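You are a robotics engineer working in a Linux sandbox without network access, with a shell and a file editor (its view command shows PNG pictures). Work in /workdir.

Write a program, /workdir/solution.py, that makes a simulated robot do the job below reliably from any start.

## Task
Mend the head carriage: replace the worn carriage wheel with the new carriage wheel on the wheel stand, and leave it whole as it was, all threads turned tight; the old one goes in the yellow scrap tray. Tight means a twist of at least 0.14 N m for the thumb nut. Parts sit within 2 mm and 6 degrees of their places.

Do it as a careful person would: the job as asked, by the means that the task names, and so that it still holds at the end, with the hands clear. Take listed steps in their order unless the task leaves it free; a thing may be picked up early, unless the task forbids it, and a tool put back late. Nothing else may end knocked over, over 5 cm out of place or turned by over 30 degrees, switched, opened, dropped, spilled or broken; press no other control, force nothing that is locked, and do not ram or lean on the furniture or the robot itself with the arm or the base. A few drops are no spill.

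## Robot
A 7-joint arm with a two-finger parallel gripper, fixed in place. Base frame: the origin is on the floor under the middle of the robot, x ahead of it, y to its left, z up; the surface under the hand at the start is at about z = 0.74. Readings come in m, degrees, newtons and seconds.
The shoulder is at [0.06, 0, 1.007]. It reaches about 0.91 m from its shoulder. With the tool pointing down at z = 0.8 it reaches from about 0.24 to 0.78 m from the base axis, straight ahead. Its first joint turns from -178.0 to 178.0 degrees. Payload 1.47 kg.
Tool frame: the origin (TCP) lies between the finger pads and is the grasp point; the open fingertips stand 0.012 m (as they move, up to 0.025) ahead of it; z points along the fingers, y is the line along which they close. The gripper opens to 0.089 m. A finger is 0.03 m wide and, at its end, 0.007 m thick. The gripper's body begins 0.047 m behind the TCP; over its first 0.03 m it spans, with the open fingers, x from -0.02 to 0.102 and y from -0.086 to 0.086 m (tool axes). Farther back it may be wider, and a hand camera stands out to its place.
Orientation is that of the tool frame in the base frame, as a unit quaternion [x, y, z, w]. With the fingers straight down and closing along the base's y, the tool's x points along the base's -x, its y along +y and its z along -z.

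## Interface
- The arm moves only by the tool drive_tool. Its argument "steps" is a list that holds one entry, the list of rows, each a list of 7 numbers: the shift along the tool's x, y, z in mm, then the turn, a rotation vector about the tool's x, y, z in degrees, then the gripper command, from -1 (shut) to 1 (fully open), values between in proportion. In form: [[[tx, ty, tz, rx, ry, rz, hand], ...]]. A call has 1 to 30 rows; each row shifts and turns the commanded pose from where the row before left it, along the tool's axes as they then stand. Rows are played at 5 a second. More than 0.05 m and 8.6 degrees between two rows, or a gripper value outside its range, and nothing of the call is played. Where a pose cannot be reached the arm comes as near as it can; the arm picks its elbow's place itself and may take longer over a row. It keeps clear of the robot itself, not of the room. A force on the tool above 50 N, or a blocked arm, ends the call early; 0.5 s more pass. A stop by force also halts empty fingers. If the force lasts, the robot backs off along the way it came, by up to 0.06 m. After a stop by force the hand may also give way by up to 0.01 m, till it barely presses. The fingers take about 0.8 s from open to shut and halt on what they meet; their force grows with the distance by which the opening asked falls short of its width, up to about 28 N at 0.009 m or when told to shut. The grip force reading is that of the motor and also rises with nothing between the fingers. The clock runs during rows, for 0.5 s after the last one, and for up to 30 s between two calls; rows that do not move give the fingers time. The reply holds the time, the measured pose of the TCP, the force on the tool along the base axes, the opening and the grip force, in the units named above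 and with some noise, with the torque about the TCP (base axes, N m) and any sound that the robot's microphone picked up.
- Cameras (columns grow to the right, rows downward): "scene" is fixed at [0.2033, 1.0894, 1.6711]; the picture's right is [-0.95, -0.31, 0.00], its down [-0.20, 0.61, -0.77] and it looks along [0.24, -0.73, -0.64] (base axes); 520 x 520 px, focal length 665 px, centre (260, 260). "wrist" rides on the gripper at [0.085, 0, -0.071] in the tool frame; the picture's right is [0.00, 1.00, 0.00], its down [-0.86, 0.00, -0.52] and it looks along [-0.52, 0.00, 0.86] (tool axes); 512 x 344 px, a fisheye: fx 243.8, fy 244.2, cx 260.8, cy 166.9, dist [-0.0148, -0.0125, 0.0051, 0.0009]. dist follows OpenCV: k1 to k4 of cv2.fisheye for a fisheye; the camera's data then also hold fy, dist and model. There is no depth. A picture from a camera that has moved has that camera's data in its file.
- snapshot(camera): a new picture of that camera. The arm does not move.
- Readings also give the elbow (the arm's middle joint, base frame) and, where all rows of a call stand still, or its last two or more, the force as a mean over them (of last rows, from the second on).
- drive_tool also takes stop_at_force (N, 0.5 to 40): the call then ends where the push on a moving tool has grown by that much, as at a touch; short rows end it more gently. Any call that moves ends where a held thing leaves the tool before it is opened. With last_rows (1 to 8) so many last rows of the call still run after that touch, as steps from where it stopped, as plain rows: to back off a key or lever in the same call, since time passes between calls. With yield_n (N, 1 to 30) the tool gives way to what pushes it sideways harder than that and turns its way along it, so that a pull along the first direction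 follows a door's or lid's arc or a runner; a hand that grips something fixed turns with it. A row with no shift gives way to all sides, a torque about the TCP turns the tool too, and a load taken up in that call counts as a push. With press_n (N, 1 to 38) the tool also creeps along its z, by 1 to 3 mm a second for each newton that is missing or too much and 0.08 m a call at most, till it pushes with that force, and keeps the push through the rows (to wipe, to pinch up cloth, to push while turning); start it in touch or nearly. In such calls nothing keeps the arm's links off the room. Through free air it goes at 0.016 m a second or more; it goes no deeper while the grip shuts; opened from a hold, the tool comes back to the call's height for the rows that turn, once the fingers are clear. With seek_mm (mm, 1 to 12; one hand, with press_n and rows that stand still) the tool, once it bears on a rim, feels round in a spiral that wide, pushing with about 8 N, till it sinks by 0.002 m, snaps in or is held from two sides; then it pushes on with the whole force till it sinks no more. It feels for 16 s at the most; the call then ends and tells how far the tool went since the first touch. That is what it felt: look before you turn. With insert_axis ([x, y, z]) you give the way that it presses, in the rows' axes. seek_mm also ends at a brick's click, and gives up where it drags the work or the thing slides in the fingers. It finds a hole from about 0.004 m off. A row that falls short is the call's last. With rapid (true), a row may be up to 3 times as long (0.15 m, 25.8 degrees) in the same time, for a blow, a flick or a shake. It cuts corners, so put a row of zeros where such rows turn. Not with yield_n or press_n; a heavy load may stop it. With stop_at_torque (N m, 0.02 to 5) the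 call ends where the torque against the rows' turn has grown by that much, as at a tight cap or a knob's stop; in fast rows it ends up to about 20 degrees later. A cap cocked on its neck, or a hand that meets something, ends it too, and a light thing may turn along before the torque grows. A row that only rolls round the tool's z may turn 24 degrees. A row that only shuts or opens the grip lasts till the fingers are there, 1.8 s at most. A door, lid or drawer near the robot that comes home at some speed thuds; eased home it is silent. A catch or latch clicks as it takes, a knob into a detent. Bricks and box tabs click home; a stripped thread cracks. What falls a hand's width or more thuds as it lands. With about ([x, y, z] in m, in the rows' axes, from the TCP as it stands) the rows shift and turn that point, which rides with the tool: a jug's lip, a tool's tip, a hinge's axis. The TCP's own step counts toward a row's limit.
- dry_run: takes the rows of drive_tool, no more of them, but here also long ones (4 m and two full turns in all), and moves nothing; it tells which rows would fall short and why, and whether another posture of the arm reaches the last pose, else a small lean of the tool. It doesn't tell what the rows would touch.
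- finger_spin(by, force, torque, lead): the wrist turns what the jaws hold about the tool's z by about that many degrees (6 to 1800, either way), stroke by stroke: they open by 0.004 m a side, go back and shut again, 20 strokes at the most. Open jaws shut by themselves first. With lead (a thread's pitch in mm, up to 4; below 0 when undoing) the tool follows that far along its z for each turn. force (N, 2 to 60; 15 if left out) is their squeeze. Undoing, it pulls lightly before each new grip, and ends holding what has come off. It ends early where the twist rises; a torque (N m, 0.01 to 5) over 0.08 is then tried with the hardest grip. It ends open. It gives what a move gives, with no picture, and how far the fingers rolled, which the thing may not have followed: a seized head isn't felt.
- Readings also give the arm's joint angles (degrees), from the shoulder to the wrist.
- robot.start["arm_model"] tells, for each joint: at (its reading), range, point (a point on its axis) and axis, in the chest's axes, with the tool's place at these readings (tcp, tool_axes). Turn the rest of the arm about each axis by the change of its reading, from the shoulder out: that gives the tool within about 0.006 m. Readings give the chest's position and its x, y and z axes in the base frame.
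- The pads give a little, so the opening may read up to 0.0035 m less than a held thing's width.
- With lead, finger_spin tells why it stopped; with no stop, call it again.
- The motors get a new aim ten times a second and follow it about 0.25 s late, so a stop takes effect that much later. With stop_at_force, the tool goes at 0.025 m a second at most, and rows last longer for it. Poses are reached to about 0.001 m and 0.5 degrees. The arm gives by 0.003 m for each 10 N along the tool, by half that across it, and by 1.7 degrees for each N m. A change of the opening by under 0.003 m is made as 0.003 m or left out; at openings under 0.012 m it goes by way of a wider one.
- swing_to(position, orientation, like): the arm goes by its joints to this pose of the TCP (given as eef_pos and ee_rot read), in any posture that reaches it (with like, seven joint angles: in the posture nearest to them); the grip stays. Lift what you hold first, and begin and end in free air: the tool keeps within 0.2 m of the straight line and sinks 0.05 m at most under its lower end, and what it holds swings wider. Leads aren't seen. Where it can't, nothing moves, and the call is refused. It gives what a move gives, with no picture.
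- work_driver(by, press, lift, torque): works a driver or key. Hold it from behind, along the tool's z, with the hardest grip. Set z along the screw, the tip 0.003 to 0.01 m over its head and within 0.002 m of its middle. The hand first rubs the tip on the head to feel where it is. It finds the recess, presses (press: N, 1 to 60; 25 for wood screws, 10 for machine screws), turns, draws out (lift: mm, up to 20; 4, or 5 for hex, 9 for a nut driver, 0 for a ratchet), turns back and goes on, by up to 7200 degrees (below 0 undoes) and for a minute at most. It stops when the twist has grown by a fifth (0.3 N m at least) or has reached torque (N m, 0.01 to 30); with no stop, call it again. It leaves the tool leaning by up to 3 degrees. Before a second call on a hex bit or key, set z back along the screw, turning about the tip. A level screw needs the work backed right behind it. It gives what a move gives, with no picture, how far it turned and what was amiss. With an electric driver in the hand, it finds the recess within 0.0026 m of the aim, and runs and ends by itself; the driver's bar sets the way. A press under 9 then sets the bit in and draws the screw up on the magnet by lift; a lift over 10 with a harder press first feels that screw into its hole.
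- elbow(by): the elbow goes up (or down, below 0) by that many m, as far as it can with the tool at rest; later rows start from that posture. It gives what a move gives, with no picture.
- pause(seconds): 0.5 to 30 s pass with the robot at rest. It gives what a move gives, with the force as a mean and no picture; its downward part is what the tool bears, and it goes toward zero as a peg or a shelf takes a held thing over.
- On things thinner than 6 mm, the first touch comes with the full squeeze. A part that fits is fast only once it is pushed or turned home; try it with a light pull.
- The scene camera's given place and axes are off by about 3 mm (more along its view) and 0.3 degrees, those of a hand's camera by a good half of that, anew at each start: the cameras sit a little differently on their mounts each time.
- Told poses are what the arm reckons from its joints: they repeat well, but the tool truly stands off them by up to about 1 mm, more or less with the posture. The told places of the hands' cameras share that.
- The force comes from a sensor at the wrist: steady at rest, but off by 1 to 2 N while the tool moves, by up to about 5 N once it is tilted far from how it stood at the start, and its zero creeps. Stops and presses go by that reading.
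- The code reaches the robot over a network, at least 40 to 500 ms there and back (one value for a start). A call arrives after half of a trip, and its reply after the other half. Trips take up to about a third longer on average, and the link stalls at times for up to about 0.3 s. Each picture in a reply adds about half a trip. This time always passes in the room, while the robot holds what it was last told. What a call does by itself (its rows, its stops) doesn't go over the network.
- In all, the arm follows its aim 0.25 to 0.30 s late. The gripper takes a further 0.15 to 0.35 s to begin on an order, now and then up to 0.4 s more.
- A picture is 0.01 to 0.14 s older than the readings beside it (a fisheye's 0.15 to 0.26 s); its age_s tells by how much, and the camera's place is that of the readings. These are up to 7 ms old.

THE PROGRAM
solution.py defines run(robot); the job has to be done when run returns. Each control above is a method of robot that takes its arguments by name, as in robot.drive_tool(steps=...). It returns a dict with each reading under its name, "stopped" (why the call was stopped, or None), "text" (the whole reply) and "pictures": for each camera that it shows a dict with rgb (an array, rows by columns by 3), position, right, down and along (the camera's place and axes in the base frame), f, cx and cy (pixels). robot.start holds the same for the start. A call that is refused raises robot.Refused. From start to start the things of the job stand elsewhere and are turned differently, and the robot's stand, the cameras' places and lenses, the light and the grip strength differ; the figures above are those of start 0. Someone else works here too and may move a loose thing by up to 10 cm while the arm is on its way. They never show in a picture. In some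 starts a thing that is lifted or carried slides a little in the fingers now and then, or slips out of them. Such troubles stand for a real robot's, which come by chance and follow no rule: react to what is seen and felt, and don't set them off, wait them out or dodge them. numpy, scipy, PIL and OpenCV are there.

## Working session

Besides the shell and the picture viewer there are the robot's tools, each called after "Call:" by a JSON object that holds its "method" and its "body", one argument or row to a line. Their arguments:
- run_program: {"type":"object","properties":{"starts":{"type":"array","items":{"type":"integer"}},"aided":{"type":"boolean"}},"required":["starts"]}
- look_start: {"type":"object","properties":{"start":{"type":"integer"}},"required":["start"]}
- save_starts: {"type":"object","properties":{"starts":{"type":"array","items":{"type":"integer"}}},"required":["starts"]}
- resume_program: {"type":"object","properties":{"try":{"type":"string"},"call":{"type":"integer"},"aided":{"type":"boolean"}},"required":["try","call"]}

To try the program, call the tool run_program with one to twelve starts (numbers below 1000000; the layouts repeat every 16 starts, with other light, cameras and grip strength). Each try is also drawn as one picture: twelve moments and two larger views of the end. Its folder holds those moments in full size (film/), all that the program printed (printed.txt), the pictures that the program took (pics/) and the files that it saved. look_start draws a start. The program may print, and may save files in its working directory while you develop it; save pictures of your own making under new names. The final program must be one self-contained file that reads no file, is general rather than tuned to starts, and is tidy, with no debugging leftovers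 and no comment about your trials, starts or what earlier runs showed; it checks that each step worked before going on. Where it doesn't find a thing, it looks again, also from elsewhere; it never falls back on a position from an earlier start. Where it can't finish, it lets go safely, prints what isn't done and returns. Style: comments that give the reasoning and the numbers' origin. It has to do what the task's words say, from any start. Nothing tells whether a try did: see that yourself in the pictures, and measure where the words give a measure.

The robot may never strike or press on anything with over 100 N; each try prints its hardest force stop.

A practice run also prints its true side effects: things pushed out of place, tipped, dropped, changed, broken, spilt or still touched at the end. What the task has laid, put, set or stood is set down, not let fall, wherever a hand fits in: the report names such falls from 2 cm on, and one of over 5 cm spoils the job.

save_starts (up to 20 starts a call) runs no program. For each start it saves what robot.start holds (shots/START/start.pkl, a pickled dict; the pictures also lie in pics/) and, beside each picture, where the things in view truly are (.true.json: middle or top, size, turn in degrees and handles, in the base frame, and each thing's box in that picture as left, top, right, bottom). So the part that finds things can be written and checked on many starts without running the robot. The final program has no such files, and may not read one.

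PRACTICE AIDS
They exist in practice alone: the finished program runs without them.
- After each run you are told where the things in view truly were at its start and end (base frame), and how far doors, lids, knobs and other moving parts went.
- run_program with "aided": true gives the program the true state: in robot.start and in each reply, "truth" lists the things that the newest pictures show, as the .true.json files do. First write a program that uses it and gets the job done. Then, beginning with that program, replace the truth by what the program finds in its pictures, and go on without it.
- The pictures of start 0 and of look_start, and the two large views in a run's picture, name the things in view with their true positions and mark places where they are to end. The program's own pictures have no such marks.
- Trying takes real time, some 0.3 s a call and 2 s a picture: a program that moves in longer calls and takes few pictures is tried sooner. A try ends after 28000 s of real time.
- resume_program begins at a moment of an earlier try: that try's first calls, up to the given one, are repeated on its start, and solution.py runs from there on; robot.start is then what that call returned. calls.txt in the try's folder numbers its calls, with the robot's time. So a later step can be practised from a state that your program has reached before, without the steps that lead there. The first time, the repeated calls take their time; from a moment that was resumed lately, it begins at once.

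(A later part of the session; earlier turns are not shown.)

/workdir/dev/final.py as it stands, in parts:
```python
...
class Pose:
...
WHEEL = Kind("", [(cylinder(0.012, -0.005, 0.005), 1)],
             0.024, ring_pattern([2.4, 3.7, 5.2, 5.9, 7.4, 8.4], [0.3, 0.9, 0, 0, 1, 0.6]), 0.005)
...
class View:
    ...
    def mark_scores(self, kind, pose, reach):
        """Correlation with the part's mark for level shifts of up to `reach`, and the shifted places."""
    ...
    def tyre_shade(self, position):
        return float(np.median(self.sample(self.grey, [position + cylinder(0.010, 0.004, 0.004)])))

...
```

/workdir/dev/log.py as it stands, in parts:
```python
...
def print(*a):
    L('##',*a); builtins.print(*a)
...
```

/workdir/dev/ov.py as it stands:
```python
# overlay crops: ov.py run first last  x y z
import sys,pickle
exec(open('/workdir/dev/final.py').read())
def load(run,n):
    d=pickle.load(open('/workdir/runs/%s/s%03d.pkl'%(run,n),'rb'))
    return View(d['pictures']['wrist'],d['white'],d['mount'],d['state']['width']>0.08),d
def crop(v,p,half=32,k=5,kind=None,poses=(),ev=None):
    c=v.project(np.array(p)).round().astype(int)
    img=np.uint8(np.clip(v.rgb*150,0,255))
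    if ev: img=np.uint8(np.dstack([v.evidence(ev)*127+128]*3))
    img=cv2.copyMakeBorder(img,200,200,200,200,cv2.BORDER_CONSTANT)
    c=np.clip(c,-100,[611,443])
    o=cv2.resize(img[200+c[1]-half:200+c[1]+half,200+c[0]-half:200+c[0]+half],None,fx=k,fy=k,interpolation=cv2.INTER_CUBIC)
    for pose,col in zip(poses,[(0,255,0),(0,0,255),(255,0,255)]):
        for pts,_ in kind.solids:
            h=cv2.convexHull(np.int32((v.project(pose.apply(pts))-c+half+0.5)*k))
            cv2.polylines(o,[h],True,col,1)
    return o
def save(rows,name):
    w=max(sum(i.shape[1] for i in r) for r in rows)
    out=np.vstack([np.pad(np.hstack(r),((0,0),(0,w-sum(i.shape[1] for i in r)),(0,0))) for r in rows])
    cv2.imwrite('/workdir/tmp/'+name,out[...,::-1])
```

View /workdir/runs/018_start0/film.png

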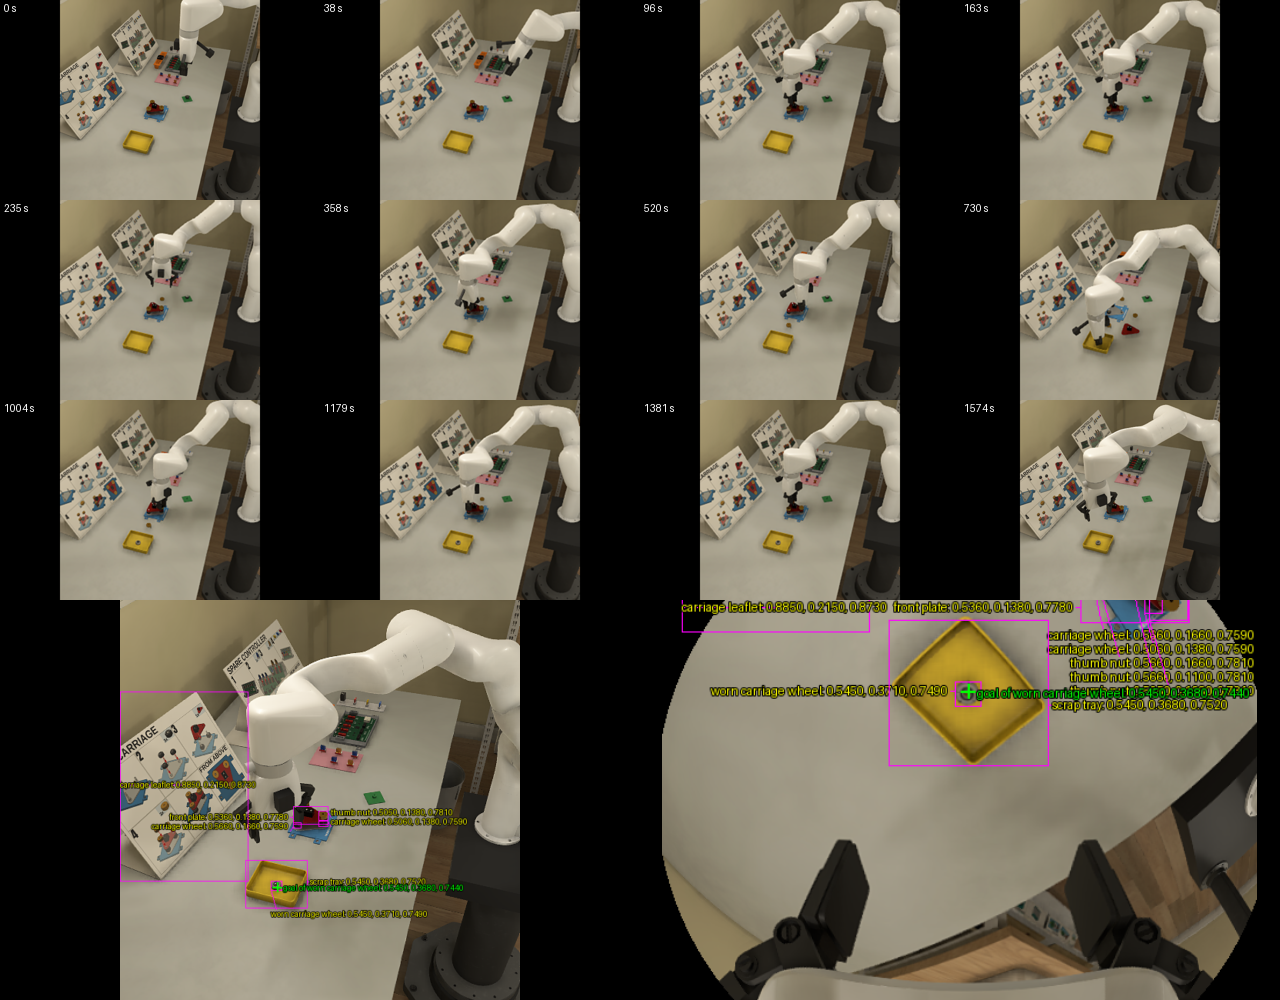

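```bash
cd /workdir; awk '/^> put_on_nut 2/{f=1} /^> put_on_nut 1/{f=0} f' runs/018_start0/log.txt | cut -c1-200 | sed -n '14,200p'
```

```text
< choose_grasp [0.4295 0.1384 0.7499] [20.  0.  0.] True cpu 0.1
      drive13 c361 t942 [0.4294 0.1382 0.7796] [19.8 -0.   0.2] F [0.4, -0.3, -0.8] Tz 0.0 w 0.0345 j [44, -6, 5]  
      snap 76 call 362
      drive2 c363 t944 [0.4294 0.1387 0.77  ] [19.8 -0.   0.1] F [0.4, -0.4, -0.7] Tz 0.0 w 0.0345 j [43, -9, 8]  
      drive11 c364 t947 [0.4294 0.1381 0.75  ] [20.1  0.2 -0.2] F [0.3, -0.3, -0.5] Tz 0.01 w 0.0345 j [40, -16, 12] {'stop_at_force': 5} 
      drive1 c365 t948 [0.4293 0.1382 0.7501] [20.1  0.1 -0.1] F [0.3, -0.1, -0.4] Tz 0.0 w 0.0245 j [40, -16, 12]  
> seen_grip
      snap 77 call 366
< seen_grip [-0.0003  0.0004 -0.0002] [0. 0. 0.] cpu 0.0
< pick_up True cpu 0.2
> start_thread thumb nut
> aim_at [0.5059 0.1371 0.7891] [29.9  0.   0. ]
> carry_over [0.5059 0.1371 0.7891] [29.9  0.   0. ]
      drive16 c367 t953 [0.4292 0.1383 0.7947] [20.1  0.2 -0.2] F [0.4, -0.2, -1.2] Tz 0.0 w 0.0245 j [44, -2, 2] {'stop_at_force': 12} 
      drive5 c368 t955 [0.506  0.1371 0.795 ] [30.   0.1 -0.1] F [0.2, -0.2, -1.3] Tz 0.01 w 0.0245 j [40, -16, -1]  
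> seen_grip
      snap 78 call 369
< seen_grip [-0.0001  0.0001 -0.0002] [0. 0. 0.] cpu 0.0
      drive2 c370 t957 [0.5059 0.137  0.7952] [30.   0.1 -0.1] F [0.3, -0.2, -1.1] Tz 0.01 w 0.0245 j [40, -16, -1]  
      drive21 c371 t961 [0.5057 0.1371 0.7887] [30.   0.1 -0.1] F [-0.1, -0.2, -0.8] Tz 0.01 w 0.0245 j [39, -17, 0] {'stop_at_force': 4} stopped in row 13: the force on the tool changed by as much as
      drive10 c372 t964 [0.5057 0.1368 0.7886] [-30.   -0.3  -0.1] F [0.5, -0.1, -1.2] Tz -0.01 w 0.0245 j [28, -12, 56] {'stop_at_torque': 0.1} 
> comes_off
      drive3 c373 t965 [0.5057 0.1369 0.7886] [-30.   -0.2   0.1] F [3.6, 0.8, -7.6] Tz -0.01 w 0.0245 j [28, -12, 56]  
      drive1 c374 t966 [0.5057 0.1368 0.7886] [-30.   -0.3  -0.1] F [1.3, 0.1, -3.5] Tz -0.01 w 0.0245 j [28, -12, 56]  
< comes_off False cpu 0.0
      drive1 c375 t968 [0.5061 0.1369 0.7889] [-30.   -0.3  -0.1] F [0.3, -0.2, -0.7] Tz 0.01 w 0.0305 j [28, -12, 56]  
      drive9 c376 t971 [0.506  0.1369 0.7886] [29.9 -0.3 -0.1] F [0.3, -0.4, -0.8] Tz 0.0 w 0.0305 j [39, -17, 0]  
      drive2 c377 t972 [0.5055 0.1381 0.7875] [29.8 -0.2 -0.2] F [0.4, -0.3, -0.8] Tz 0.01 w 0.0305 j [38, -17, 0]  
      drive2 c378 t974 [0.505  0.1367 0.7884] [29.8  0.2  0.1] F [0.4, -0.3, -1.0] Tz 0.01 w 0.0305 j [38, -17, 0]  
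> screw_down thumb nut
      drive3 c379 t975 [0.5056 0.1371 0.7884] [-30.3   0.4   0. ] F [0.5, -0.5, -1.0] Tz 0.0 w 0.0305 j [28, -11, 55]  
      drive24 c380 t984 [0.5055 0.1371 0.7881] [-30.1   0.1  -0. ] F [0.8, -0.3, -0.7] Tz 0.0 w 0.0245 j [28, -12, 56] {'stop_at_torque': 0.1} 
      drive24 c381 t994 [0.5051 0.1376 0.7875] [-30.1   0.5   0.1] F [0.4, 0.4, -0.7] Tz -0.02 w 0.0245 j [28, -11, 55] {'stop_at_torque': 0.1} 
      drive24 c382 t1004 [0.5052 0.1375 0.7873] [-30.2   0.5  -0. ] F [0.1, -0.2, -0.9] Tz -0.02 w 0.0245 j [27, -11, 55] {'stop_at_torque': 0.1} 
      drive24 c383 t1014 [0.5054 0.1375 0.7874] [-30.3   0.2   0.2] F [1.1, 0.2, -0.9] Tz 0.01 w 0.0245 j [28, -11, 55] {'stop_at_torque': 0.1} 
      drive24 c384 t1024 [0.5057 0.1374 0.787 ] [-30.1   0.1  -0. ] F [0.6, 0.2, -0.9] Tz -0.01 w 0.0245 j [27, -11, 55] {'stop_at_torque': 0.1} 
      drive24 c385 t1034 [0.5058 0.1373 0.7868] [-30.3   0.3   0.2] F [0.1, 0.2, -0.7] Tz -0.01 w 0.0245 j [27, -11, 55] {'stop_at_torque': 0.1} 
      drive24 c386 t1044 [0.5054 0.1372 0.7861] [-30.1   0.2   0.2] F [0.6, -0.1, -1.0] Tz 0.03 w 0.0245 j [26, -11, 55] {'stop_at_torque': 0.1} 
      drive24 c387 t1053 [0.5052 0.1373 0.7862] [-30.3   0.3   0.2] F [0.5, 0.3, -0.8] Tz 0.02 w 0.0245 j [26, -10, 55] {'stop_at_torque': 0.1} 
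      drive24 c388 t1063 [0.5053 0.1372 0.7859] [-30.2   0.3   0.2] F [0.7, 0.0, -1.1] Tz 0.01 w 0.0245 j [26, -10, 55] {'stop_at_torque': 0.1} 
      drive24 c389 t1072 [0.5051 0.1374 0.7853] [-30.1   0.3   0.2] F [0.6, -0.1, -1.0] Tz 0.01 w 0.0245 j [25, -10, 54] {'stop_at_torque': 0.1} 
      drive24 c390 t1082 [0.5051 0.1375 0.785 ] [-30.1   0.1   0.1] F [0.5, 0.2, -1.0] Tz 0.0 w 0.0245 j [25, -10, 55] {'stop_at_torque': 0.1} 
      drive24 c391 t1089 [0.5047 0.1373 0.7851] [-15.2   0.5   0.2] F [0.3, -0.3, -1.0] Tz 0.01 w 0.0312 j [27, -11, 40] {'stop_at_torque': 0.1} stopped in row 17: the torque grew by the amount asked;
      drive1 c392 t1090 [0.5047 0.1374 0.785 ] [-15.3   0.5   0.2] F [0.3, -0.4, -0.9] Tz 0.0 w 0.0305 j [27, -11, 40]  
> nut_is_down thumb nut
      drive7 c393 t1092 [0.5055 0.1373 0.7836] [29.7 -0.1 -0.1] F [0.4, -0.3, -1.3] Tz 0.01 w 0.0305 j [33, -15, -2]  
      snap 79 call 394
< nut_is_down True cpu 0.0
< screw_down True cpu 0.1
> tighten
      drive2 c395 t1094 [0.5055 0.1373 0.7836] [29.5 -0.1 -0.1] F [0.4, -0.3, -1.2] Tz 0.01 w 0.0305 j [33, -15, -2]  
      drive1 c396 t1096 [0.5056 0.1372 0.7837] [29.5 -0.1 -0.1] F [0.4, -0.6, -1.1] Tz 0.02 w 0.024 j [33, -15, -2]  
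      drive30 c397 t1097 [0.5056 0.1372 0.7837] [29.  -0.1 -0.1] F [0.3, -0.4, -1.0] Tz -0.09 w 0.024 j [33, -15, -1] {'stop_at_torque': 0.12} stopped in row 3: the torque grew by the amount asked; th
      drive2 c398 t1099 [0.5056 0.1372 0.7837] [28.5 -0.1 -0.1] F [0.3, -0.7, -1.1] Tz 0.16 w 0.024 j [33, -15, 0]  
      drive2 c399 t1100 [0.5056 0.1372 0.7837] [27.4 -0.1 -0.1] F [0.3, -0.6, -1.0] Tz 0.18 w 0.024 j [33, -15, 0]  
      drive2 c400 t1101 [0.5056 0.1372 0.7837] [26.5 -0.1 -0.1] F [0.2, -0.5, -0.9] Tz 0.19 w 0.024 j [32, -15, 1]  
      drive2 c401 t1103 [0.5055 0.1372 0.7837] [25.3  0.  -0.1] F [0.2, -0.4, -1.1] Tz 0.18 w 0.024 j [32, -15, 2]  
      drive2 c402 t1104 [0.5055 0.1372 0.7837] [24.6  0.  -0.1] F [0.2, -0.5, -1.0] Tz 0.18 w 0.024 j [32, -14, 3]  
      drive2 c403 t1105 [0.5055 0.1372 0.7837] [23.3  0.  -0.1] F [0.3, -0.7, -0.9] Tz 0.2 w 0.024 j [32, -14, 4]  
      drive2 c404 t1107 [0.5055 0.1372 0.7837] [22.6  0.   0. ] F [0.2, -0.7, -1.0] Tz 0.2 w 0.024 j [32, -14, 5]  
      drive2 c405 t1108 [0.5055 0.1372 0.7837] [21.3  0.   0. ] F [0.4, -0.7, -1.1] Tz 0.18 w 0.024 j [32, -14, 6]  
      drive2 c406 t1110 [0.5055 0.1372 0.7837] [20.7  0.   0. ] F [0.4, -0.6, -1.1] Tz 0.21 w 0.024 j [32, -14, 7]  
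      drive2 c407 t1111 [0.5055 0.1372 0.7837] [19.3 -0.   0.1] F [0.3, -0.8, -0.9] Tz 0.21 w 0.024 j [31, -14, 8]  
      drive2 c408 t1112 [0.5055 0.1372 0.7837] [18.8 -0.1  0.1] F [0.4, -0.8, -1.0] Tz 0.24 w 0.024 j [31, -14, 8]  
      drive1 c409 t1114 [0.5055 0.1371 0.7837] [18.2 -0.1  0.1] F [0.5, -0.6, -1.1] Tz 0.0 w 0.0312 j [31, -14, 9]  
< tighten 0.22999999999999998 cpu 0.1
> nut_is_down thumb nut
      drive3 c410 t1115 [0.5055 0.137  0.7839] [30.2 -0.1 -0. ] F [0.2, -0.5, -1.0] Tz 0.0 w 0.0312 j [33, -15, -3]  
      drive2 c411 t1116 [0.5052 0.138  0.783 ] [29.5 -0.   0.1] F [0.4, -0.3, -1.0] Tz 0.0 w 0.0312 j [33, -15, -2]  
      drive2 c412 t1118 [0.5055 0.1369 0.7829] [30.3 -0.1 -0. ] F [0.5, -0.2, -0.9] Tz 0.0 w 0.0312 j [33, -15, -2]  
      snap 80 call 413
< nut_is_down True cpu 0.0
## Thumb nut 3 holds 0.23 N m.
< put_on_nut True cpu 2.6
> chart_table
      drive3 c414 t1120 [0.5057 0.1371 0.8161] [30.1 -0.1 -0. ] F [0.4, -0.4, -1.2] Tz 0.01 w 0.0312 j [35, -10, -6]  
      drive7 c415 t1122 [0.399  0.0971 1.0107] [ 15.9 -25.   -0.2] F [1.7, -0.3, -1.6] Tz 0.06 w 0.0887 j [22, 26, -21]  
      snap 81 call 416
< chart_table tray [0.545  0.3707 0.7406] [-90.8   0.    0. ] cpu 0.4
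```

```bash
cd /workdir; awk '/^> scrap_old_wheel/{f=1} f' runs/018_start7/log.txt | cut -c1-260 | head -70
```

```text
> scrap_old_wheel
> pick_up worn wheel
> choose_grasp worn wheel
< choose_grasp [0.6546 0.1386 0.7596] [10.  0.  0.] True cpu 0.1
      drive8 c238 t667 [0.6542 0.1389 0.7895] [10.3  0.2 -0.1] F [0.0, -0.1, 0.1] Tz -0.01 w 0.0345 j [1, -1, 3]  
      drive2 c239 t668 [0.6549 0.1392 0.78  ] [10.3  0.1 -0.1] F [0.2, -0.2, 0.4] Tz 0.0 w 0.0345 j [1, -1, 3]  
      drive2 c240 t670 [0.6543 0.1386 0.7787] [ 9.9 -0.3  0.3] F [0.2, -0.4, 0.2] Tz -0.01 w 0.0345 j [1, 0, 4]  
      drive2 c241 t671 [0.6549 0.1379 0.7797] [ 9.9  0.1 -0.1] F [0.2, -0.2, 0.2] Tz 0.0 w 0.0345 j [1, -1, 4]  
      drive11 c242 t674 [0.6547 0.1385 0.7593] [ 9.9  0.1 -0.1] F [0.1, -0.1, 0.6] Tz 0.0 w 0.0345 j [1, -1, 4] {'stop_at_force': 5} 
      drive1 c243 t675 [0.6549 0.1383 0.7608] [ 9.9  0.1 -0.1] F [-0.1, -1.0, 0.5] Tz -0.01 w 0.0237 j [1, -1, 4]  
> seen_grip
      snap 40 call 244
< seen_grip [ 0.0001  0.0005 -0.0012] [0. 0. 0.] cpu 0.0
< pick_up True cpu 0.1
> carry_over [0.6947 0.3721 0.7508] [30.4  0.   0. ]
      drive11 c245 t678 [0.655  0.1387 0.7921] [ 9.9 -0.1 -0. ] F [0.1, -0.1, 0.2] Tz -0.01 w 0.0237 j [1, -1, 4] {'stop_at_force': 12} 
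      drive13 c246 t681 [0.6906 0.3534 0.7904] [28.8  0.1 -0.2] F [0.5, -0.5, -0.3] Tz 0.0 w 0.0237 j [3, -4, 1]  
## Trying again: the arm did not get to where it was sent.
> free_hand
> park
> carry_over [0.5746 0.352  0.7468] [4.4 0.  0. ]
      drive7 c248 t684 [0.5744 0.3524 0.7907] [ 4.5 -0.2  0.1] F [0.1, 0.0, 0.4] Tz 0.0 w 0.0232 j [-2, 2, 29]  
> set_down [0.5746 0.352  0.7468] [4.4 0.  0. ]
      drive9 c249 t686 [0.5749 0.3523 0.7553] [ 4.5 -0.1  0.1] F [0.3, -0.3, 0.2] Tz -0.01 w 0.0232 j [-2, 2, 29] {'stop_at_force': 4} 
      drive21 c250 t690 [0.5753 0.3523 0.7479] [ 4.5 -0.1  0.1] F [0.1, -0.3, 0.6] Tz 0.0 w 0.0232 j [-2, 2, 29] {'stop_at_force': 3} stopped in row 11: the force on the tool changed by as much as was ask
      drive1 c251 t691 [0.5753 0.3523 0.7479] [ 4.5 -0.1  0.1] F [0.1, -0.2, 0.2] Tz 0.0 w 0.0345 j [-2, 2, 29]  
> chart_table
      drive5 c252 t693 [0.5751 0.3519 0.8154] [ 4.5 -0.2  0.1] F [0.0, -0.3, 0.1] Tz -0.01 w 0.0345 j [-2, 1, 29]  
      drive9 c253 t695 [0.5458 0.1061 1.0106] [ 11.8 -24.9   0.2] F [0.4, 0.0, 0.4] Tz 0.02 w 0.0888 j [-12, -5, 4]  
      snap 41 call 254
< chart_table tray [0.6948 0.3724 0.7406] [-90.3   0.    0. ] cpu 0.4
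> scrap_old_wheel
> locate worn wheel
      drive9 c256 t699 [0.5503 0.3365 0.8306] [34.4  0.1 -0.1] F [0.5, -0.2, 0.4] Tz 0.0 w 0.0888 j [-3, 2, -1]  
      snap 42 call 257
      drive2 c259 t700 [0.5518 0.3364 0.8304] [34.4  0.1 -0.1] F [-0.1, -0.2, 0.5] Tz -0.01 w 0.0888 j [-3, 2, -1]  
      snap 43 call 260
      drive12 c262 t704 [0.5556 0.3747 0.8307] [-45.6   0.1  -0.2] F [0.2, -0.5, 0.2] Tz -0.01 w 0.0888 j [-16, 11, 76]  
      snap 44 call 263
      drive22 c265 t710 [0.5893 0.3264 0.831 ] [114.3  -0.3  -0.2] F [0.2, 0.0, 0.3] Tz -0.01 w 0.0888 j [13, -9, -78]  
      snap 45 call 266
< locate [0.5754 0.3529 0.7456] [0. 0. 0.] level True TRUE [0.576, 0.352, 0.745] yaw -99.0 tilt 0 cpu 1.7
      snap 46 call 267
> pick_up worn wheel
> choose_grasp worn wheel
< choose_grasp [0.5754 0.3529 0.7456] [30.  0.  0.] True cpu 0.1
      drive13 c269 t715 [0.5754 0.3532 0.7751] [30.  -0.1 -0.1] F [0.2, -0.2, 0.5] Tz 0.0 w 0.0336 j [-2, 1, 4]  
      snap 47 call 270
      drive2 c271 t717 [0.5757 0.3524 0.7656] [30.1 -0.1 -0.1] F [0.1, -0.5, 0.4] Tz -0.01 w 0.0336 j [-3, 3, 3]  
      drive2 c272 t718 [0.5755 0.3526 0.7657] [30.1  0.2  0.3] F [0.1, -0.3, 0.3] Tz 0.0 w 0.0336 j [-3, 3, 2]  
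      drive11 c273 t721 [0.5751 0.3534 0.7455] [30.1  0.2  0.3] F [0.2, -0.4, 0.5] Tz 0.0 w 0.0336 j [-3, 3, 2] {'stop_at_force': 5} 
      drive1 c274 t722 [0.5757 0.3531 0.746 ] [29.8 -0.   0.1] F [0.1, 0.0, 1.0] Tz 0.0 w 0.0237 j [-3, 3, 3]  
> seen_grip
      snap 48 call 275
< seen_grip [-0.0005  0.0003 -0.0004] [0. 0. 0.] cpu 0.0
< pick_up True cpu 0.2
> carry_over [0.6972 0.3689 0.75  ] [30.1  0.   0. ]
      drive12 c276 t726 [0.5758 0.3533 0.7788] [29.8 -0.   0.1] F [0.1, -0.2, 0.2] Tz 0.0 w 0.0237 j [-3, 3, 3] {'stop_at_force': 12} 
      drive8 c277 t728 [0.6832 0.3665 0.7782] [29.7  0.1  0.1] F [0.2, -0.5, 0.2] Tz 0.0 w 0.0237 j [-3, 3, 0]  
## Trying again: the arm did not get to where it was sent.
> free_hand
> park
> carry_over [0.5751 0.4221 0.746 ] [-5.6  0.   0. ]
      drive1 c279 t729 [0.6834 0.3669 0.7797] [29.7 -0.1  0.1] F [0.2, -0.4, 0.3] Tz 0.0 w 0.0237 j [-3, 3, 0] {'stop_at_force': 12} 
      drive8 c280 t732 [0.5751 0.4218 0.7796] [-5.3  0.   0.2] F [0.1, -0.5, 0.1] Tz 0.0 w 0.0237 j [-8, 7, 41]  
> set_down [0.5751 0.4221 0.746 ] [-5.6  0.   0. ]
      drive7 c281 t734 [0.5748 0.4219 0.7537] [-5.5 -0.  -0.2] F [0.1, -0.4, 0.3] Tz 0.0 w 0.0237 j [-8, 7, 41] {'stop_at_force': 4} 
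      drive20 c282 t737 [0.5753 0.4225 0.7459] [-5.5 -0.  -0.2] F [0.0, -0.4, 1.0] Tz 0.0 w 0.0237 j [-8, 7, 41] {'stop_at_force': 3} stopped in row 12: the force on the tool changed by as much as was ask
      drive1 c283 t738 [0.5747 0.4217 0.746 ] [-5.5 -0.  -0.2] F [0.3, -0.1, 0.2] Tz 0.0 w 0.0336 j [-8, 7, 41]  
> chart_table
```

```bash
cd /workdir; python3 - <<'EOF'
import pickle,glob,json
for n in (3,8,79,80,90,91,100,101,106):
    d=pickle.load(open('runs/018_start0/s%03d.pkl'%n,'rb'))
    print(n,[(t['name'][:7],t['centre'],t['foot_top_z'],t['yaw']) for t in d['truth'] if t['name'] in('thumb nut','front plate') and t['centre'][2]>0.77])
for s in range(16):
    f=glob.glob(f'shots/{s}/**/*scene*.true.json',recursive=True)
    if f:
        T=json.load(open(f[0])); T=T if isinstance(T,list) else T.get('things',T)
        print(s,[(t['name'],t.get('centre',[0,0])[:2]) for t in T if t['name'] in('front plate','scrap tray','wheel stand')])
EOF
grep -A16 '^> tighten' runs/018_start0/log.txt | grep -o 'c[0-9]* t\|\] \[[^]]*\] F\|Tz [-0-9.]*\|stopped in row [0-9]*\|> tighten' | tr '\n' ' ' | sed 's/> tighten/\n/g' | cut -c1-900; tail -30 runs/018_start0/printed.txt
```

```text
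3 [('front p', [0.536, 0.138, 0.778], [0.764, 0.791], -90.0), ('thumb n', [0.566, 0.166, 0.78], [0.773, 0.787], -90.0), ('thumb n', [0.566, 0.11, 0.78], [0.773, 0.787], -90.0), ('thumb n', [0.505, 0.138, 0.78], [0.773, 0.787], -90.0)]
8 [('front p', [0.536, 0.138, 0.778], [0.764, 0.791], -90.0), ('thumb n', [0.566, 0.166, 0.78], [0.773, 0.787], -90.0), ('thumb n', [0.566, 0.11, 0.78], [0.773, 0.787], -90.0), ('thumb n', [0.505, 0.138, 0.78], [0.773, 0.787], -90.0)]
79 [('front p', [0.536, 0.138, 0.778], [0.764, 0.791], -90.0), ('thumb n', [0.505, 0.138, 0.781], [0.774, 0.788], -104.0)]
80 [('front p', [0.536, 0.138, 0.778], [0.764, 0.791], -90.0), ('thumb n', [0.505, 0.138, 0.781], [0.774, 0.788], -115.0)]
90 [('front p', [0.536, 0.138, 0.778], [0.764, 0.791], -90.0), ('thumb n', [0.566, 0.166, 0.781], [0.774, 0.788], -106.0), ('thumb n', [0.505, 0.138, 0.781], [0.774, 0.788], -115.0)]
91 [('front p', [0.536, 0.138, 0.778], [0.764, 0.791], -90.0), ('thumb n', [0.566, 0.166, 0.781], [0.774, 0.788], -106.0), ('thumb n', [0.505, 0.138, 0.781], [0.774, 0.788], -115.0)]
100 [('front p', [0.536, 0.138, 0.778], [0.764, 0.791], -90.0), ('thumb n', [0.566, 0.166, 0.781], [0.774, 0.788], -106.0), ('thumb n', [0.566, 0.11, 0.781], [0.774, 0.788], -84.0), ('thumb n', [0.505, 0.138, 0.781], [0.774, 0.788], -115.0)]
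101 [('front p', [0.536, 0.138, 0.778], [0.764, 0.791], -90.0), ('thumb n', [0.566, 0.166, 0.781], [0.774, 0.788], -106.0), ('thumb n', [0.566, 0.11, 0.781], [0.774, 0.788], -84.0), ('thumb n', [0.505, 0.138, 0.781], [0.774, 0.788], -115.0)]
106 [('front p', [0.536, 0.138, 0.778], [0.764, 0.791], -90.0), ('thumb n', [0.566, 0.166, 0.781], [0.774, 0.788], -106.0), ('thumb n', [0.566, 0.11, 0.781], [0.774, 0.788], -84.0), ('thumb n', [0.505, 0.138, 0.781], [0.774, 0.788], -115.0)]
0 [('front plate', [0.536, 0.138]), ('wheel stand', [0.403, -0.022]), ('scrap tray', [0.545, 0.368])]
1 [('front plate', [0.586, 0.088]), ('scrap tray', [0.595, 0.318]), ('wheel stand', [0.466, -0.012])]
2 [('front plate', [0.736, -0.012]), ('wheel stand', [0.619, -0.117])]
3 [('front plate', [0.686, 0.138])]
4 [('front plate', [0.636, 0.038]), ('scrap tray', [0.645, 0.268]), ('wheel stand', [0.523, -0.087])]
5 [('front plate', [0.686, 0.088])]
6 [('front plate', [0.636, 0.038]), ('scrap tray', [0.645, 0.268])]
7 [('front plate', [0.686, 0.138]), ('wheel stand', [0.628, -0.023])]
8 [('front plate', [0.686, -0.012])]
9 [('front plate', [0.586, 0.038]), ('scrap tray', [0.595, 0.268]), ('wheel stand', [0.65, -0.086])]
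10 [('front plate', [0.636, -0.012]), ('wheel stand', [0.582, -0.135]), ('scrap tray', [0.645, 0.218])]
11 [('front plate', [0.586, 0.088]), ('scrap tray', [0.595, 0.318])]
12 [('front plate', [0.636, -0.012]), ('wheel stand', [0.632, -0.226]), ('scrap tray', [0.645, 0.218])]
13 [('front plate', [0.686, 0.038]), ('scrap tray', [0.695, 0.268]), ('wheel stand', [0.753, -0.1])]
14 [('front plate', [0.586, 0.138]), ('scrap tray', [0.595, 0.368]), ('wheel stand', [0.599, -0.046])]
15 [('front plate', [0.586, 0.138]), ('scrap tray', [0.607, 0.266])]

 c395 t ] [29.5 -0.1 -0.1] F Tz 0.01 c396 t ] [29.5 -0.1 -0.1] F Tz 0.02 c397 t ] [29.  -0.1 -0.1] F Tz -0.09 stopped in row 3 c398 t ] [28.5 -0.1 -0.1] F Tz 0.16 c399 t ] [27.4 -0.1 -0.1] F Tz 0.18 c400 t ] [26.5 -0.1 -0.1] F Tz 0.19 c401 t ] [25.3  0.  -0.1] F Tz 0.18 c402 t ] [24.6  0.  -0.1] F Tz 0.18 c403 t ] [23.3  0.  -0.1] F Tz 0.2 c404 t ] [22.6  0.   0. ] F Tz 0.2 c405 t ] [21.3  0.   0. ] F Tz 0.18 c406 t ] [20.7  0.   0. ] F Tz 0.21 c407 t ] [19.3 -0.   0.1] F Tz 0.21 c408 t ] [18.8 -0.1  0.1] F Tz 0.24 c409 t ] [18.2 -0.1  0.1] F Tz 0.0 
 c470 t ] [80.5  0.3 -0.3] F Tz 0.01 c471 t ] [80.5  0.3 -0.2] F Tz 0.01 c472 t ] [80.   0.3 -0.2] F Tz -0.17 stopped in row 2 c473 t ] [79.6  0.3 -0.4] F Tz 0.18 c474 t ] [78.4  0.3 -0.4] F Tz 0.19 c475 t ] [77.7  0.3 -0.4] F Tz 0.2 c476 t ] [76.4  0.4 -0.3] F Tz 0.21 c477 t ] [75.7  0.4 -0.5] F Tz 0.18 c478 t ] [74.6  0.4 -0.5] F Tz 0.21 c479 t ] [73.5  0.2 -0.4] F Tz 0.22 c480 t ] [73.   0.2 -0.3] F Tz 0.0 c481 t ] [80.5 -0.1 -0.2] F Tz 0.01 c482 t ] [80.3  0.2  0.3] F Tz 0.01 c483 t ] [81.  -0.1 -0.2] F Tz 0.0 
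 c538 t ] [-21.    0.2  -0. ] F Tz 0.01 c539 t ] [-21.    0.2  -0.2] F Tz -0.01 c540 t ] [-27.5  -0.1  -0.1] F Tz -0.05 stopped in row 8 c541 t ] [-28.4  -0.1  -0.1] F Tz 0.16 c542 t ] [-29.2  -0.   -0.1] F Tz 0.14 c543 t ] [-30.1  -0.   -0.1] F Tz 0.15 c544 t ] [-31.2  -0.   -0.1] F Tz 0.15 c545 t ] [-32.2  -0.   -0.1] F Tz 0.18 c546 t ] [-33.4  -0.   -0.1] F Tz 0.19 c547 t ] [-34.1  -0.   -0.1] F Tz 0.19 c548 t ] [-35.2   0.    0. ] F Tz 0.18 c549 t ] [-36.1   0.    0. ] F Tz 0.21 c550 t ] [-37.4  -0.   -0.1] F Tz 0.21 c551 t ] [-38.1  -0.   -0.1] F Tz 0.17 c552 t ] [-39.3  -0.   -0.1] F Tz 0.22 c553 t ] [-39.3  -0.   -0.1] F Tz 0.0 
Thumb nut 3 holds 0.23 N m.
Thumb nut 2 holds 0.21 N m.
Thumb nut 1 holds 0.21 N m.
The new wheel is in, the carriage is whole and tight, the worn wheel is in the tray.
```

```bash
cd /workdir; for s in 15 8; do echo == $s; awk '/^> put_on new/{f=1} f' runs/018_start$s/log.txt | cut -c1-200 | head -60; done
```

```text
== 15
> put_on new wheel
> locate new wheel
      drive8 c290 t753 [ 0.6137 -0.0361  0.8316] [-3.7  0.1 -0.1] F [-0.1, -0.1, -0.5] Tz 0.05 w 0.0888 j [-3, 1, -1]  
      snap 52 call 291
      drive2 c293 t755 [ 0.6161 -0.0423  0.8316] [-4.2 -0.  -0.1] F [-0.6, 0.2, -0.4] Tz 0.05 w 0.0888 j [-3, 1, -1]  
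      snap 53 call 294
      drive12 c296 t758 [ 0.6428 -0.0146  0.8304] [-84.4  -0.1  -0.1] F [-0.3, 0.0, -0.5] Tz 0.05 w 0.0888 j [-15, 9, 77]  
      snap 54 call 297
      drive22 c299 t764 [ 0.6385 -0.0745  0.8308] [75.7  0.1 -0.2] F [-0.2, 0.5, -0.3] Tz 0.05 w 0.0888 j [11, -7, -79]  
      snap 55 call 300
< locate [ 0.648  -0.0446  0.7576] [0. 0. 0.] level True TRUE [0.647, -0.045, 0.757] yaw -128.0 tilt 0 cpu 1.6
> pick_up new wheel
> choose_grasp new wheel
< choose_grasp [ 0.648  -0.0446  0.7576] [0. 0. 0.] True cpu 0.1
      drive12 c302 t768 [ 0.6484 -0.0441  0.7878] [0.1 0.1 0.1] F [-0.5, 0.1, -0.2] Tz 0.04 w 0.0337 j [-2, 1, -5]  
      snap 56 call 303
      drive2 c304 t770 [ 0.6474 -0.0445  0.7769] [0.1 0.1 0.1] F [-0.5, 0.0, -0.1] Tz 0.05 w 0.0337 j [-2, 1, -5]  
      drive2 c305 t771 [ 0.649  -0.0451  0.7782] [ 0.1 -0.   0.1] F [-0.2, -0.1, -0.6] Tz 0.05 w 0.0337 j [-2, 1, -5]  
      drive2 c306 t772 [ 0.6484 -0.0448  0.7778] [-0.3 -0.1 -0.5] F [-0.5, 0.1, -0.4] Tz 0.05 w 0.0337 j [-2, 1, -4]  
      drive11 c307 t775 [ 0.648  -0.0446  0.7569] [0.1 0.1 0.1] F [-0.2, 0.0, -0.1] Tz 0.05 w 0.0337 j [-2, 1, -5] {'stop_at_force': 5} 
      drive1 c308 t776 [ 0.648  -0.0446  0.7571] [ 0.1 -0.   0.1] F [-0.1, 0.0, 0.1] Tz 0.05 w 0.0237 j [-2, 1, -5]  
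> seen_grip
      snap 57 call 309
< seen_grip [-0.0002  0.0004  0.0005] [0. 0. 0.] cpu 0.0
< pick_up True cpu 0.2
> aim_at [0.5562 0.1378 0.7591] [30.1  0.   0. ]
> carry_over [0.5562 0.1378 0.7591] [30.1  0.   0. ]
      drive11 c310 t779 [ 0.6482 -0.0444  0.7894] [ 0.1 -0.   0.1] F [-0.1, -0.3, -0.7] Tz 0.04 w 0.0237 j [-2, 1, -5] {'stop_at_force': 12} 
      drive12 c311 t782 [0.5559 0.1381 0.7899] [30.1 -0.2  0.3] F [0.0, 0.3, -0.5] Tz 0.05 w 0.0237 j [8, -4, -12]  
> seen_grip
      snap 58 call 312
< seen_grip [-0.0003  0.      0.0005] [0. 0. 0.] cpu 0.0
      drive2 c313 t784 [0.5561 0.1379 0.7898] [30.1 -0.2  0.3] F [-0.1, 0.2, -0.5] Tz 0.05 w 0.0237 j [8, -4, -12]  
      drive30 c314 t790 [0.5563 0.1378 0.76  ] [30.1 -0.1 -0.3] F [-0.1, 0.3, -0.5] Tz 0.05 w 0.0237 j [7, -5, -11] {'stop_at_force': 5} 
      drive4 c315 t792 [0.5563 0.1378 0.7591] [30.1 -0.1 -0.3] F [-0.5, 0.2, -0.1] Tz 0.04 w 0.0237 j [7, -5, -11] {'stop_at_force': 5} stopped in row 4: the force on the tool changed by as much as wa
      drive1 c316 t793 [0.5563 0.1378 0.759 ] [30.1 -0.1 -0.3] F [-0.2, 0.3, -0.6] Tz 0.05 w 0.0337 j [7, -5, -11]  
< put_on False cpu 1.9
> put_on new wheel
> locate new wheel
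      drive4 c318 t795 [0.5559 0.1379 0.8161] [30.1 -0.1 -0.3] F [0.0, -0.2, -0.2] Tz 0.04 w 0.0337 j [8, -4, -12]  
      drive3 c319 t797 [0.5271 0.1296 0.8299] [15.4 -0.   0.1] F [-0.1, 0.1, -0.8] Tz 0.04 w 0.0888 j [7, -2, 2]  
      snap 59 call 320
> chart_table
      drive6 c321 t799 [0.4486 0.0997 1.0109] [ 14.4 -24.9   0.2] F [-0.5, -0.2, -0.1] Tz 0.05 w 0.0888 j [5, 5, -4]  
      snap 60 call 322
< chart_table tray [0.6082 0.2676 0.7406] [-70.2   0.    0. ] cpu 0.4
      drive9 c324 t803 [ 0.6169 -0.0451  0.8301] [-4.5  0.1 -0.1] F [-0.1, 0.4, -0.1] Tz 0.04 w 0.0888 j [-3, 1, -1]  
      snap 61 call 325
      drive8 c327 t806 [0.4276 0.1284 0.8309] [19.3  0.2  0. ] F [0.4, -0.1, -0.2] Tz 0.04 w 0.0888 j [9, 1, -1]  
      snap 62 call 328
      drive6 c330 t808 [0.6262 0.1312 0.8305] [13.2  0.2  0.1] F [0.2, -0.3, -0.7] Tz 0.04 w 0.0888 j [5, -3, 2]  
      snap 63 call 331
      drive5 c333 t810 [0.5257 0.0359 0.8304] [ 4.5 -0.1  0.1] F [-0.3, -0.3, -0.6] Tz 0.04 w 0.0888 j [2, 0, 0]  
      snap 64 call 334
      drive4 c336 t813 [0.5284 0.1298 0.8309] [15.4 -0.2 -0.1] F [-0.2, -0.3, -0.4] Tz 0.04 w 0.0888 j [7, -2, 2]  
      snap 65 call 337
      drive12 c339 t816 [0.5449 0.1653 0.8311] [-64.8  -0.1  -0.1] F [0.0, -0.2, -0.6] Tz 0.04 w 0.0888 j [-1, 0, 84]  
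      snap 66 call 340
      drive22 c342 t822 [0.5606 0.1085 0.8308] [95.7  0.2 -0.2] F [0.0, 0.0, -0.3] Tz 0.04 w 0.0888 j [18, -7, -78]  
      snap 67 call 343
== 8
> put_on new wheel
> locate new wheel
      drive9 c262 t661 [ 0.7446 -0.1488  0.8294] [-12.    0.    0.2] F [0.2, 0.2, 0.5] Tz 0.0 w 0.0888 j [26, -23, 8]  
      snap 47 call 263
      drive2 c265 t663 [ 0.7496 -0.155   0.829 ] [-12.5  -0.1   0.2] F [-0.1, 0.2, -0.1] Tz -0.01 w 0.0888 j [26, -23, 8]  
      snap 48 call 266
      dry row 2 (row 2: the arm is stretched; short by 0.017 m and 32.0 degrees; no clear posture re
      dry row 2 (row 2: the arm is stretched; short by 0.017 m and 32.0 degrees; no clear posture re
      dry row 2, 3 (row 2: the arm is stretched; short by 0.013 m and 25.0 degrees; no clear posture
      dry row 2, 3 (row 2: the arm is stretched; short by 0.013 m and 25.0 degrees; no clear posture
      dry row 2, 3 (row 2: the arm is stretched; short by 0.019 m and 40.0 degrees; no clear posture
      dry row 1, 2, 3 (row 1: the arm is stretched; short by 0.003 m and 4.0 degrees; no clear postu
      dry row 3 (row 3: the arm is stretched; short by 0.003 m and 5.0 degrees; no clear posture rea
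      dry row 3 (row 3: the arm is stretched; short by 0.003 m and 5.0 degrees; no clear posture rea
      dry row 3 (row 3: the arm is stretched; short by 0.011 m and 24.0 degrees; no clear posture re
      dry row 3 (row 3: the arm is stretched; short by 0.01 m and 24.0 degrees; no clear posture rea
      dry row 3, 4 (row 3: the arm is stretched; short by 0.005 m and 12.0 degrees; no clear posture
      dry row 3, 4 (row 3: the arm is stretched; short by 0.005 m and 12.0 degrees; no clear posture
> chart_table
      drive9 c279 t666 [ 0.5423 -0.009   1.0093] [ -1.3 -24.8  -0.3] F [-0.6, 0.4, 0.3] Tz -0.03 w 0.0888 j [37, 22, -16]  
      swing c280 t668 [ 0.5416 -0.0102  1.0089] [ -1.2 -25.   -0.1] F [-0.6, 0.4, 0.2] Tz -0.02 w 0.0888 j [0, 0, 0]  
      drive2 c281 t669 [ 0.5417 -0.0102  1.0094] [ -1.2 -25.   -0.1] F [-0.7, 0.3, 0.2] Tz -0.01 w 0.0888 j [0, 0, 0]  
      snap 49 call 282
< chart_table tray [0.6939 0.2199 0.7393] [-89.9   0.    0. ] cpu 0.4
      drive9 c284 t672 [ 0.7431 -0.1476  0.8297] [-12.1  -0.2   0.1] F [0.1, 0.4, 0.1] Tz 0.01 w 0.0888 j [-4, 4, -2]  
      snap 50 call 285
      drive4 c287 t674 [ 0.6446 -0.1472  0.8299] [-14.3   0.1  -0.1] F [-0.2, 0.5, -0.4] Tz 0.01 w 0.0888 j [-6, 4, -2]  
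      snap 51 call 288
      drive5 c290 t676 [ 0.7433 -0.0534  0.829 ] [-4.4  0.2  0.1] F [-0.2, 0.4, -0.3] Tz -0.01 w 0.0888 j [-2, 2, -1]  
      snap 52 call 291
      dry row 1 (row 1: the arm is stretched; short by 0.024 m and 2.0 degrees; no clear posture rea
      dry row 1 (row 1: the arm is stretched; short by 0.031 m and 1.0 degrees; no clear posture rea
      dry row 1 (row 1: the arm is stretched; short by 0.03 m and 6.0 degrees; no clear posture reac
      dry row 1 (row 1: the arm is stretched; short by 0.047 m and 5.0 degrees; no clear posture rea
      dry row 2 (row 2: the arm is stretched; short by 0.043 m and 13.0 degrees; no clear posture re
      dry row 2 (row 2: the arm is stretched; short by 0.058 m and 25.0 degrees; no clear posture re
      dry row 1 (row 1: the arm is stretched; short by 0.067 m and 13.0 degrees; no clear posture re
      dry row 2, 3 (row 2: the arm is stretched; short by 0.016 m and 8.0 degrees; no clear posture 
      dry row 2 (row 2: the arm is stretched; short by 0.086 m and 24.0 degrees; no clear posture re
      dry row 2, 3 (row 2: the arm is stretched; short by 0.03 m and 18.0 degrees; no clear posture 
      dry row 2 (row 2: the arm is stretched; short by 0.107 m and 39.0 degrees; no clear posture re
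      dry row 2, 3, 4 (row 2: the arm is stretched; short by 0.009 m and 6.0 degrees; no clear postu
      dry row 2, 3 (row 2: the arm is stretched; short by 0.04 m and 18.0 degrees; no clear posture 
      drive7 c306 t679 [ 0.7713 -0.2544  0.8291] [-19.7 -15.    0.3] F [-0.3, 0.4, 0.2] Tz 0.0 w 0.0888 j [-5, 6, -3]  
      snap 53 call 307
      drive7 c309 t682 [ 0.644  -0.0524  0.829 ] [-5.3 -0.2 -0.1] F [-0.2, 0.2, -0.1] Tz -0.01 w 0.0888 j [-2, 1, 0]  
      snap 54 call 310
      drive6 c312 t684 [ 0.6462 -0.2443  0.8292] [-22.8  -0.   -0.1] F [-0.2, 0.2, 0.1] Tz 0.0 w 0.0888 j [-8, 6, -3]  
      snap 55 call 313
      drive5 c315 t686 [ 0.5434 -0.1563  0.8293] [3.3 0.3 0.2] F [0.1, 0.2, -0.1] Tz -0.01 w 0.0888 j [-3, 1, -22]  
      snap 56 call 316
      dry row 1 (row 1: the arm is stretched; short by 0.051 m and 5.0 degrees; no clear posture rea
      dry row 2 (row 2: the arm is stretched; short by 0.052 m and 9.0 degrees; no clear posture rea
      dry row 1 (row 1: the arm is stretched; short by 0.053 m and 2.0 degrees; no clear posture rea
      dry row 2 (row 2: the arm is stretched; short by 0.057 m and 14.0 degrees; no clear posture re
      dry row 3 (row 3: the arm is stretched; short by 0.065 m and 21.0 degrees; no clear posture re
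      dry row 1 (row 1: the arm is stretched; short by 0.058 m and 2.0 degrees; no clear posture rea
      dry row 3 (row 3: the arm is stretched; short by 0.075 m and 28.0 degrees; no clear posture re
      dry row 3 (row 3: the arm is stretched; short by 0.086 m and 36.0 degrees; no clear posture re
      dry row 3, 4 (row 3: the arm is stretched; short by 0.018 m and 8.0 degrees; no clear posture 
```

```bash
cd /workdir; for s in 4 13; do awk '/^> put_on new/{f=1} f' runs/018_start$s/log.txt | grep -v '^      d' | cut -c1-130 | awk '/snap/{printf "%s ",$2; next} {print}' | head -70 | tr '\n' '|' | cut -c1-2500; echo; done; cat > /tmp/a.py <<'EOF'
exec(open('/workdir/dev/ov.py').read())
rows=[]
for run,ns,p in (('018_start15',(59,65,66,67),(0.556,0.138,0.7596)),('018_start0',(62,63,64,65),(0.5056,0.138,0.7596))):
    vs=[load(run,n)[0] for n in ns]
    rows.append([crop(v,p) for v in vs])
    print([round(float(v.mark_scores(WHEEL,Pose(np.array(p)),0.003)[0].max()),2) for v in vs],[v.tyre_shade(np.array(p)) for v in vs])
save(rows,'o.png')
EOF
python3 /tmp/a.py; grep -n -A14 '^> put_on new' runs/018_start0/log.txt | grep snap
```

```text
> put_on new wheel|> locate new wheel|47 48 49 50 < locate [ 0.5236 -0.0875  0.7575] [0. 0. 0.] level True TRUE [0.523, -0.087, 0.757] yaw -115.0 tilt 0 cpu 1.7|> pick_up new wheel|> choose_grasp new wheel|< choose_grasp [ 0.5236 -0.0875  0.7575] [-10.   0.   0.] True cpu 0.1|51 > seen_grip|52 < seen_grip [-0.0013 -0.0002 -0.0001] [0. 0. 0.] cpu 0.0|< pick_up True cpu 0.2|> aim_at [0.6067 0.0377 0.7596] [29.8  0.   0. ]|> carry_over [0.6067 0.0377 0.7596] [29.8  0.   0. ]|> seen_grip|53 < seen_grip [-0.0021 -0.0005 -0.0001] [0. 0. 0.] cpu 0.0|## Trying again: the new wheel has slid in the fingers.|> free_hand|> park|> carry_over [0.4868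 0.0653 0.7456] [-6.3  0.   0. ]|> set_down [0.4868 0.0653 0.7456] [-6.3  0.   0. ]|> chart_table|54 < chart_table tray [0.6456 0.272  0.7405] [-90.1   0.    0. ] cpu 0.4|> put_on new wheel|> locate new wheel|55 56 57 58 < locate [0.4863 0.0657 0.7455] [0. 0. 0.] level True TRUE [0.486, 0.066, 0.745] yaw -112.0 tilt 0 cpu 1.3|> pick_up new wheel|> choose_grasp new wheel|< choose_grasp [0.4863 0.0657 0.7455] [10.  0.  0.] True cpu 0.1|59 > seen_grip|60 < seen_grip [-0.0011 -0.0003  0.0006] [0. 0. 0.] cpu 0.0|< pick_up True cpu 0.1|> aim_at [0.6066 0.0377 0.7589] [29.8  0.   0. ]|> carry_over [0.6066 0.0377 0.7589] [29.8  0.   0. ]|> seen_grip|61 < seen_grip [-0.0017 -0.0001  0.0006] [0. 0. 0.] cpu 0.0|## Trying again: the part slipped out of the fingers.|> free_hand|> chart_table|62 < chart_table tray [0.6455 0.2717 0.7405] [-90.1   0.    0. ] cpu 0.4|> put_on new wheel|> locate new wheel|63 > chart_table|64 < chart_table tray [0.6455 0.272  0.7405] [-89.9   0.    0. ] cpu 0.4|65 66 67 68 69 70 71 72 73 74 75 76 77 78 79 80 81 82 83 84 85 86 87 88 89 > chart_table|90 < chart_table tray [0.6458 0.2712 0.7405] [-90.4   0.    0. ] cpu 0.3|91 92 93 94 95 96 97 98 99 100 101 102 103 104 105 106 107 108 109 110 111 ## Stopped: the new wheel is nowhere to be seen. Not done: fit the new wheel; put the front plate back; screw thumb nut 3 tight; s|> withdraw|> free_hand|t 

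> put_on new wheel|> locate new wheel|52 53 54 55 < locate [ 0.7535 -0.0995  0.7584] [0. 0. 0.] level True TRUE [0.753, -0.1, 0.757] yaw -108.0 tilt 0 cpu 1.7|> pick_up new wheel|> choose_grasp new wheel|< choose_grasp [ 0.7535 -0.0995  0.7584] [-30.   0.   0.] True cpu 0.1|56 > seen_grip|57 < seen_grip [ 0.0002 -0.0006  0.0003] [0. 0. 0.] cpu 0.0|< pick_up True cpu 0.2|> aim_at [0.6553 0.0381 0.7601] [30.1  0.   0. ]|> carry_over [0.6553 0.0381 0.7601] [30.1  0.   0. ]|> seen_grip|58 < seen_grip [ 0.     -0.0004  0.0003] [0. 0. 0.] cpu 0.0|< put_on False cpu 2.0|> put_on new wheel|> locate new wheel|59 > chart_table|60 < chart_table tray [0.6953 0.2724 0.7414] [-89.9   0.    0. ] cpu 0.5|61 62 63 64 65 66 67 68 69 70 71 72 73 74 75 76 77 78 79 80 81 82 > chart_table|83 < chart_table tray [0.695  0.2719 0.7414] [-89.5   0.    0. ] cpu 0.4|84 85 86 87 88 89 90 91 92 93 94 95 96 97 98 99 100 101 102 103 104 ## Stopped: the new wheel is nowhere to be seen. Not done: fit the new wheel; put the front plate back; screw thumb nut 3 tight; s|> withdraw|> free_hand|t 

[0.29, 0.25, 0.38, 0.26] [0.16812586784362793, 0.15909168124198914, 0.18293026089668274, 0.16087418794631958]
[0.0, 0.31, 0.66, 0.68] [0.0, 0.1945747435092926, 0.15335994958877563, 0.16444885730743408]
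361-      snap 48 call 263
363-      snap 49 call 266
365-      snap 50 call 269
367-      snap 51 call 272
399-      snap 55 call 292
401-      snap 56 call 295
403-      snap 57 call 298
405-      snap 58 call 301
```

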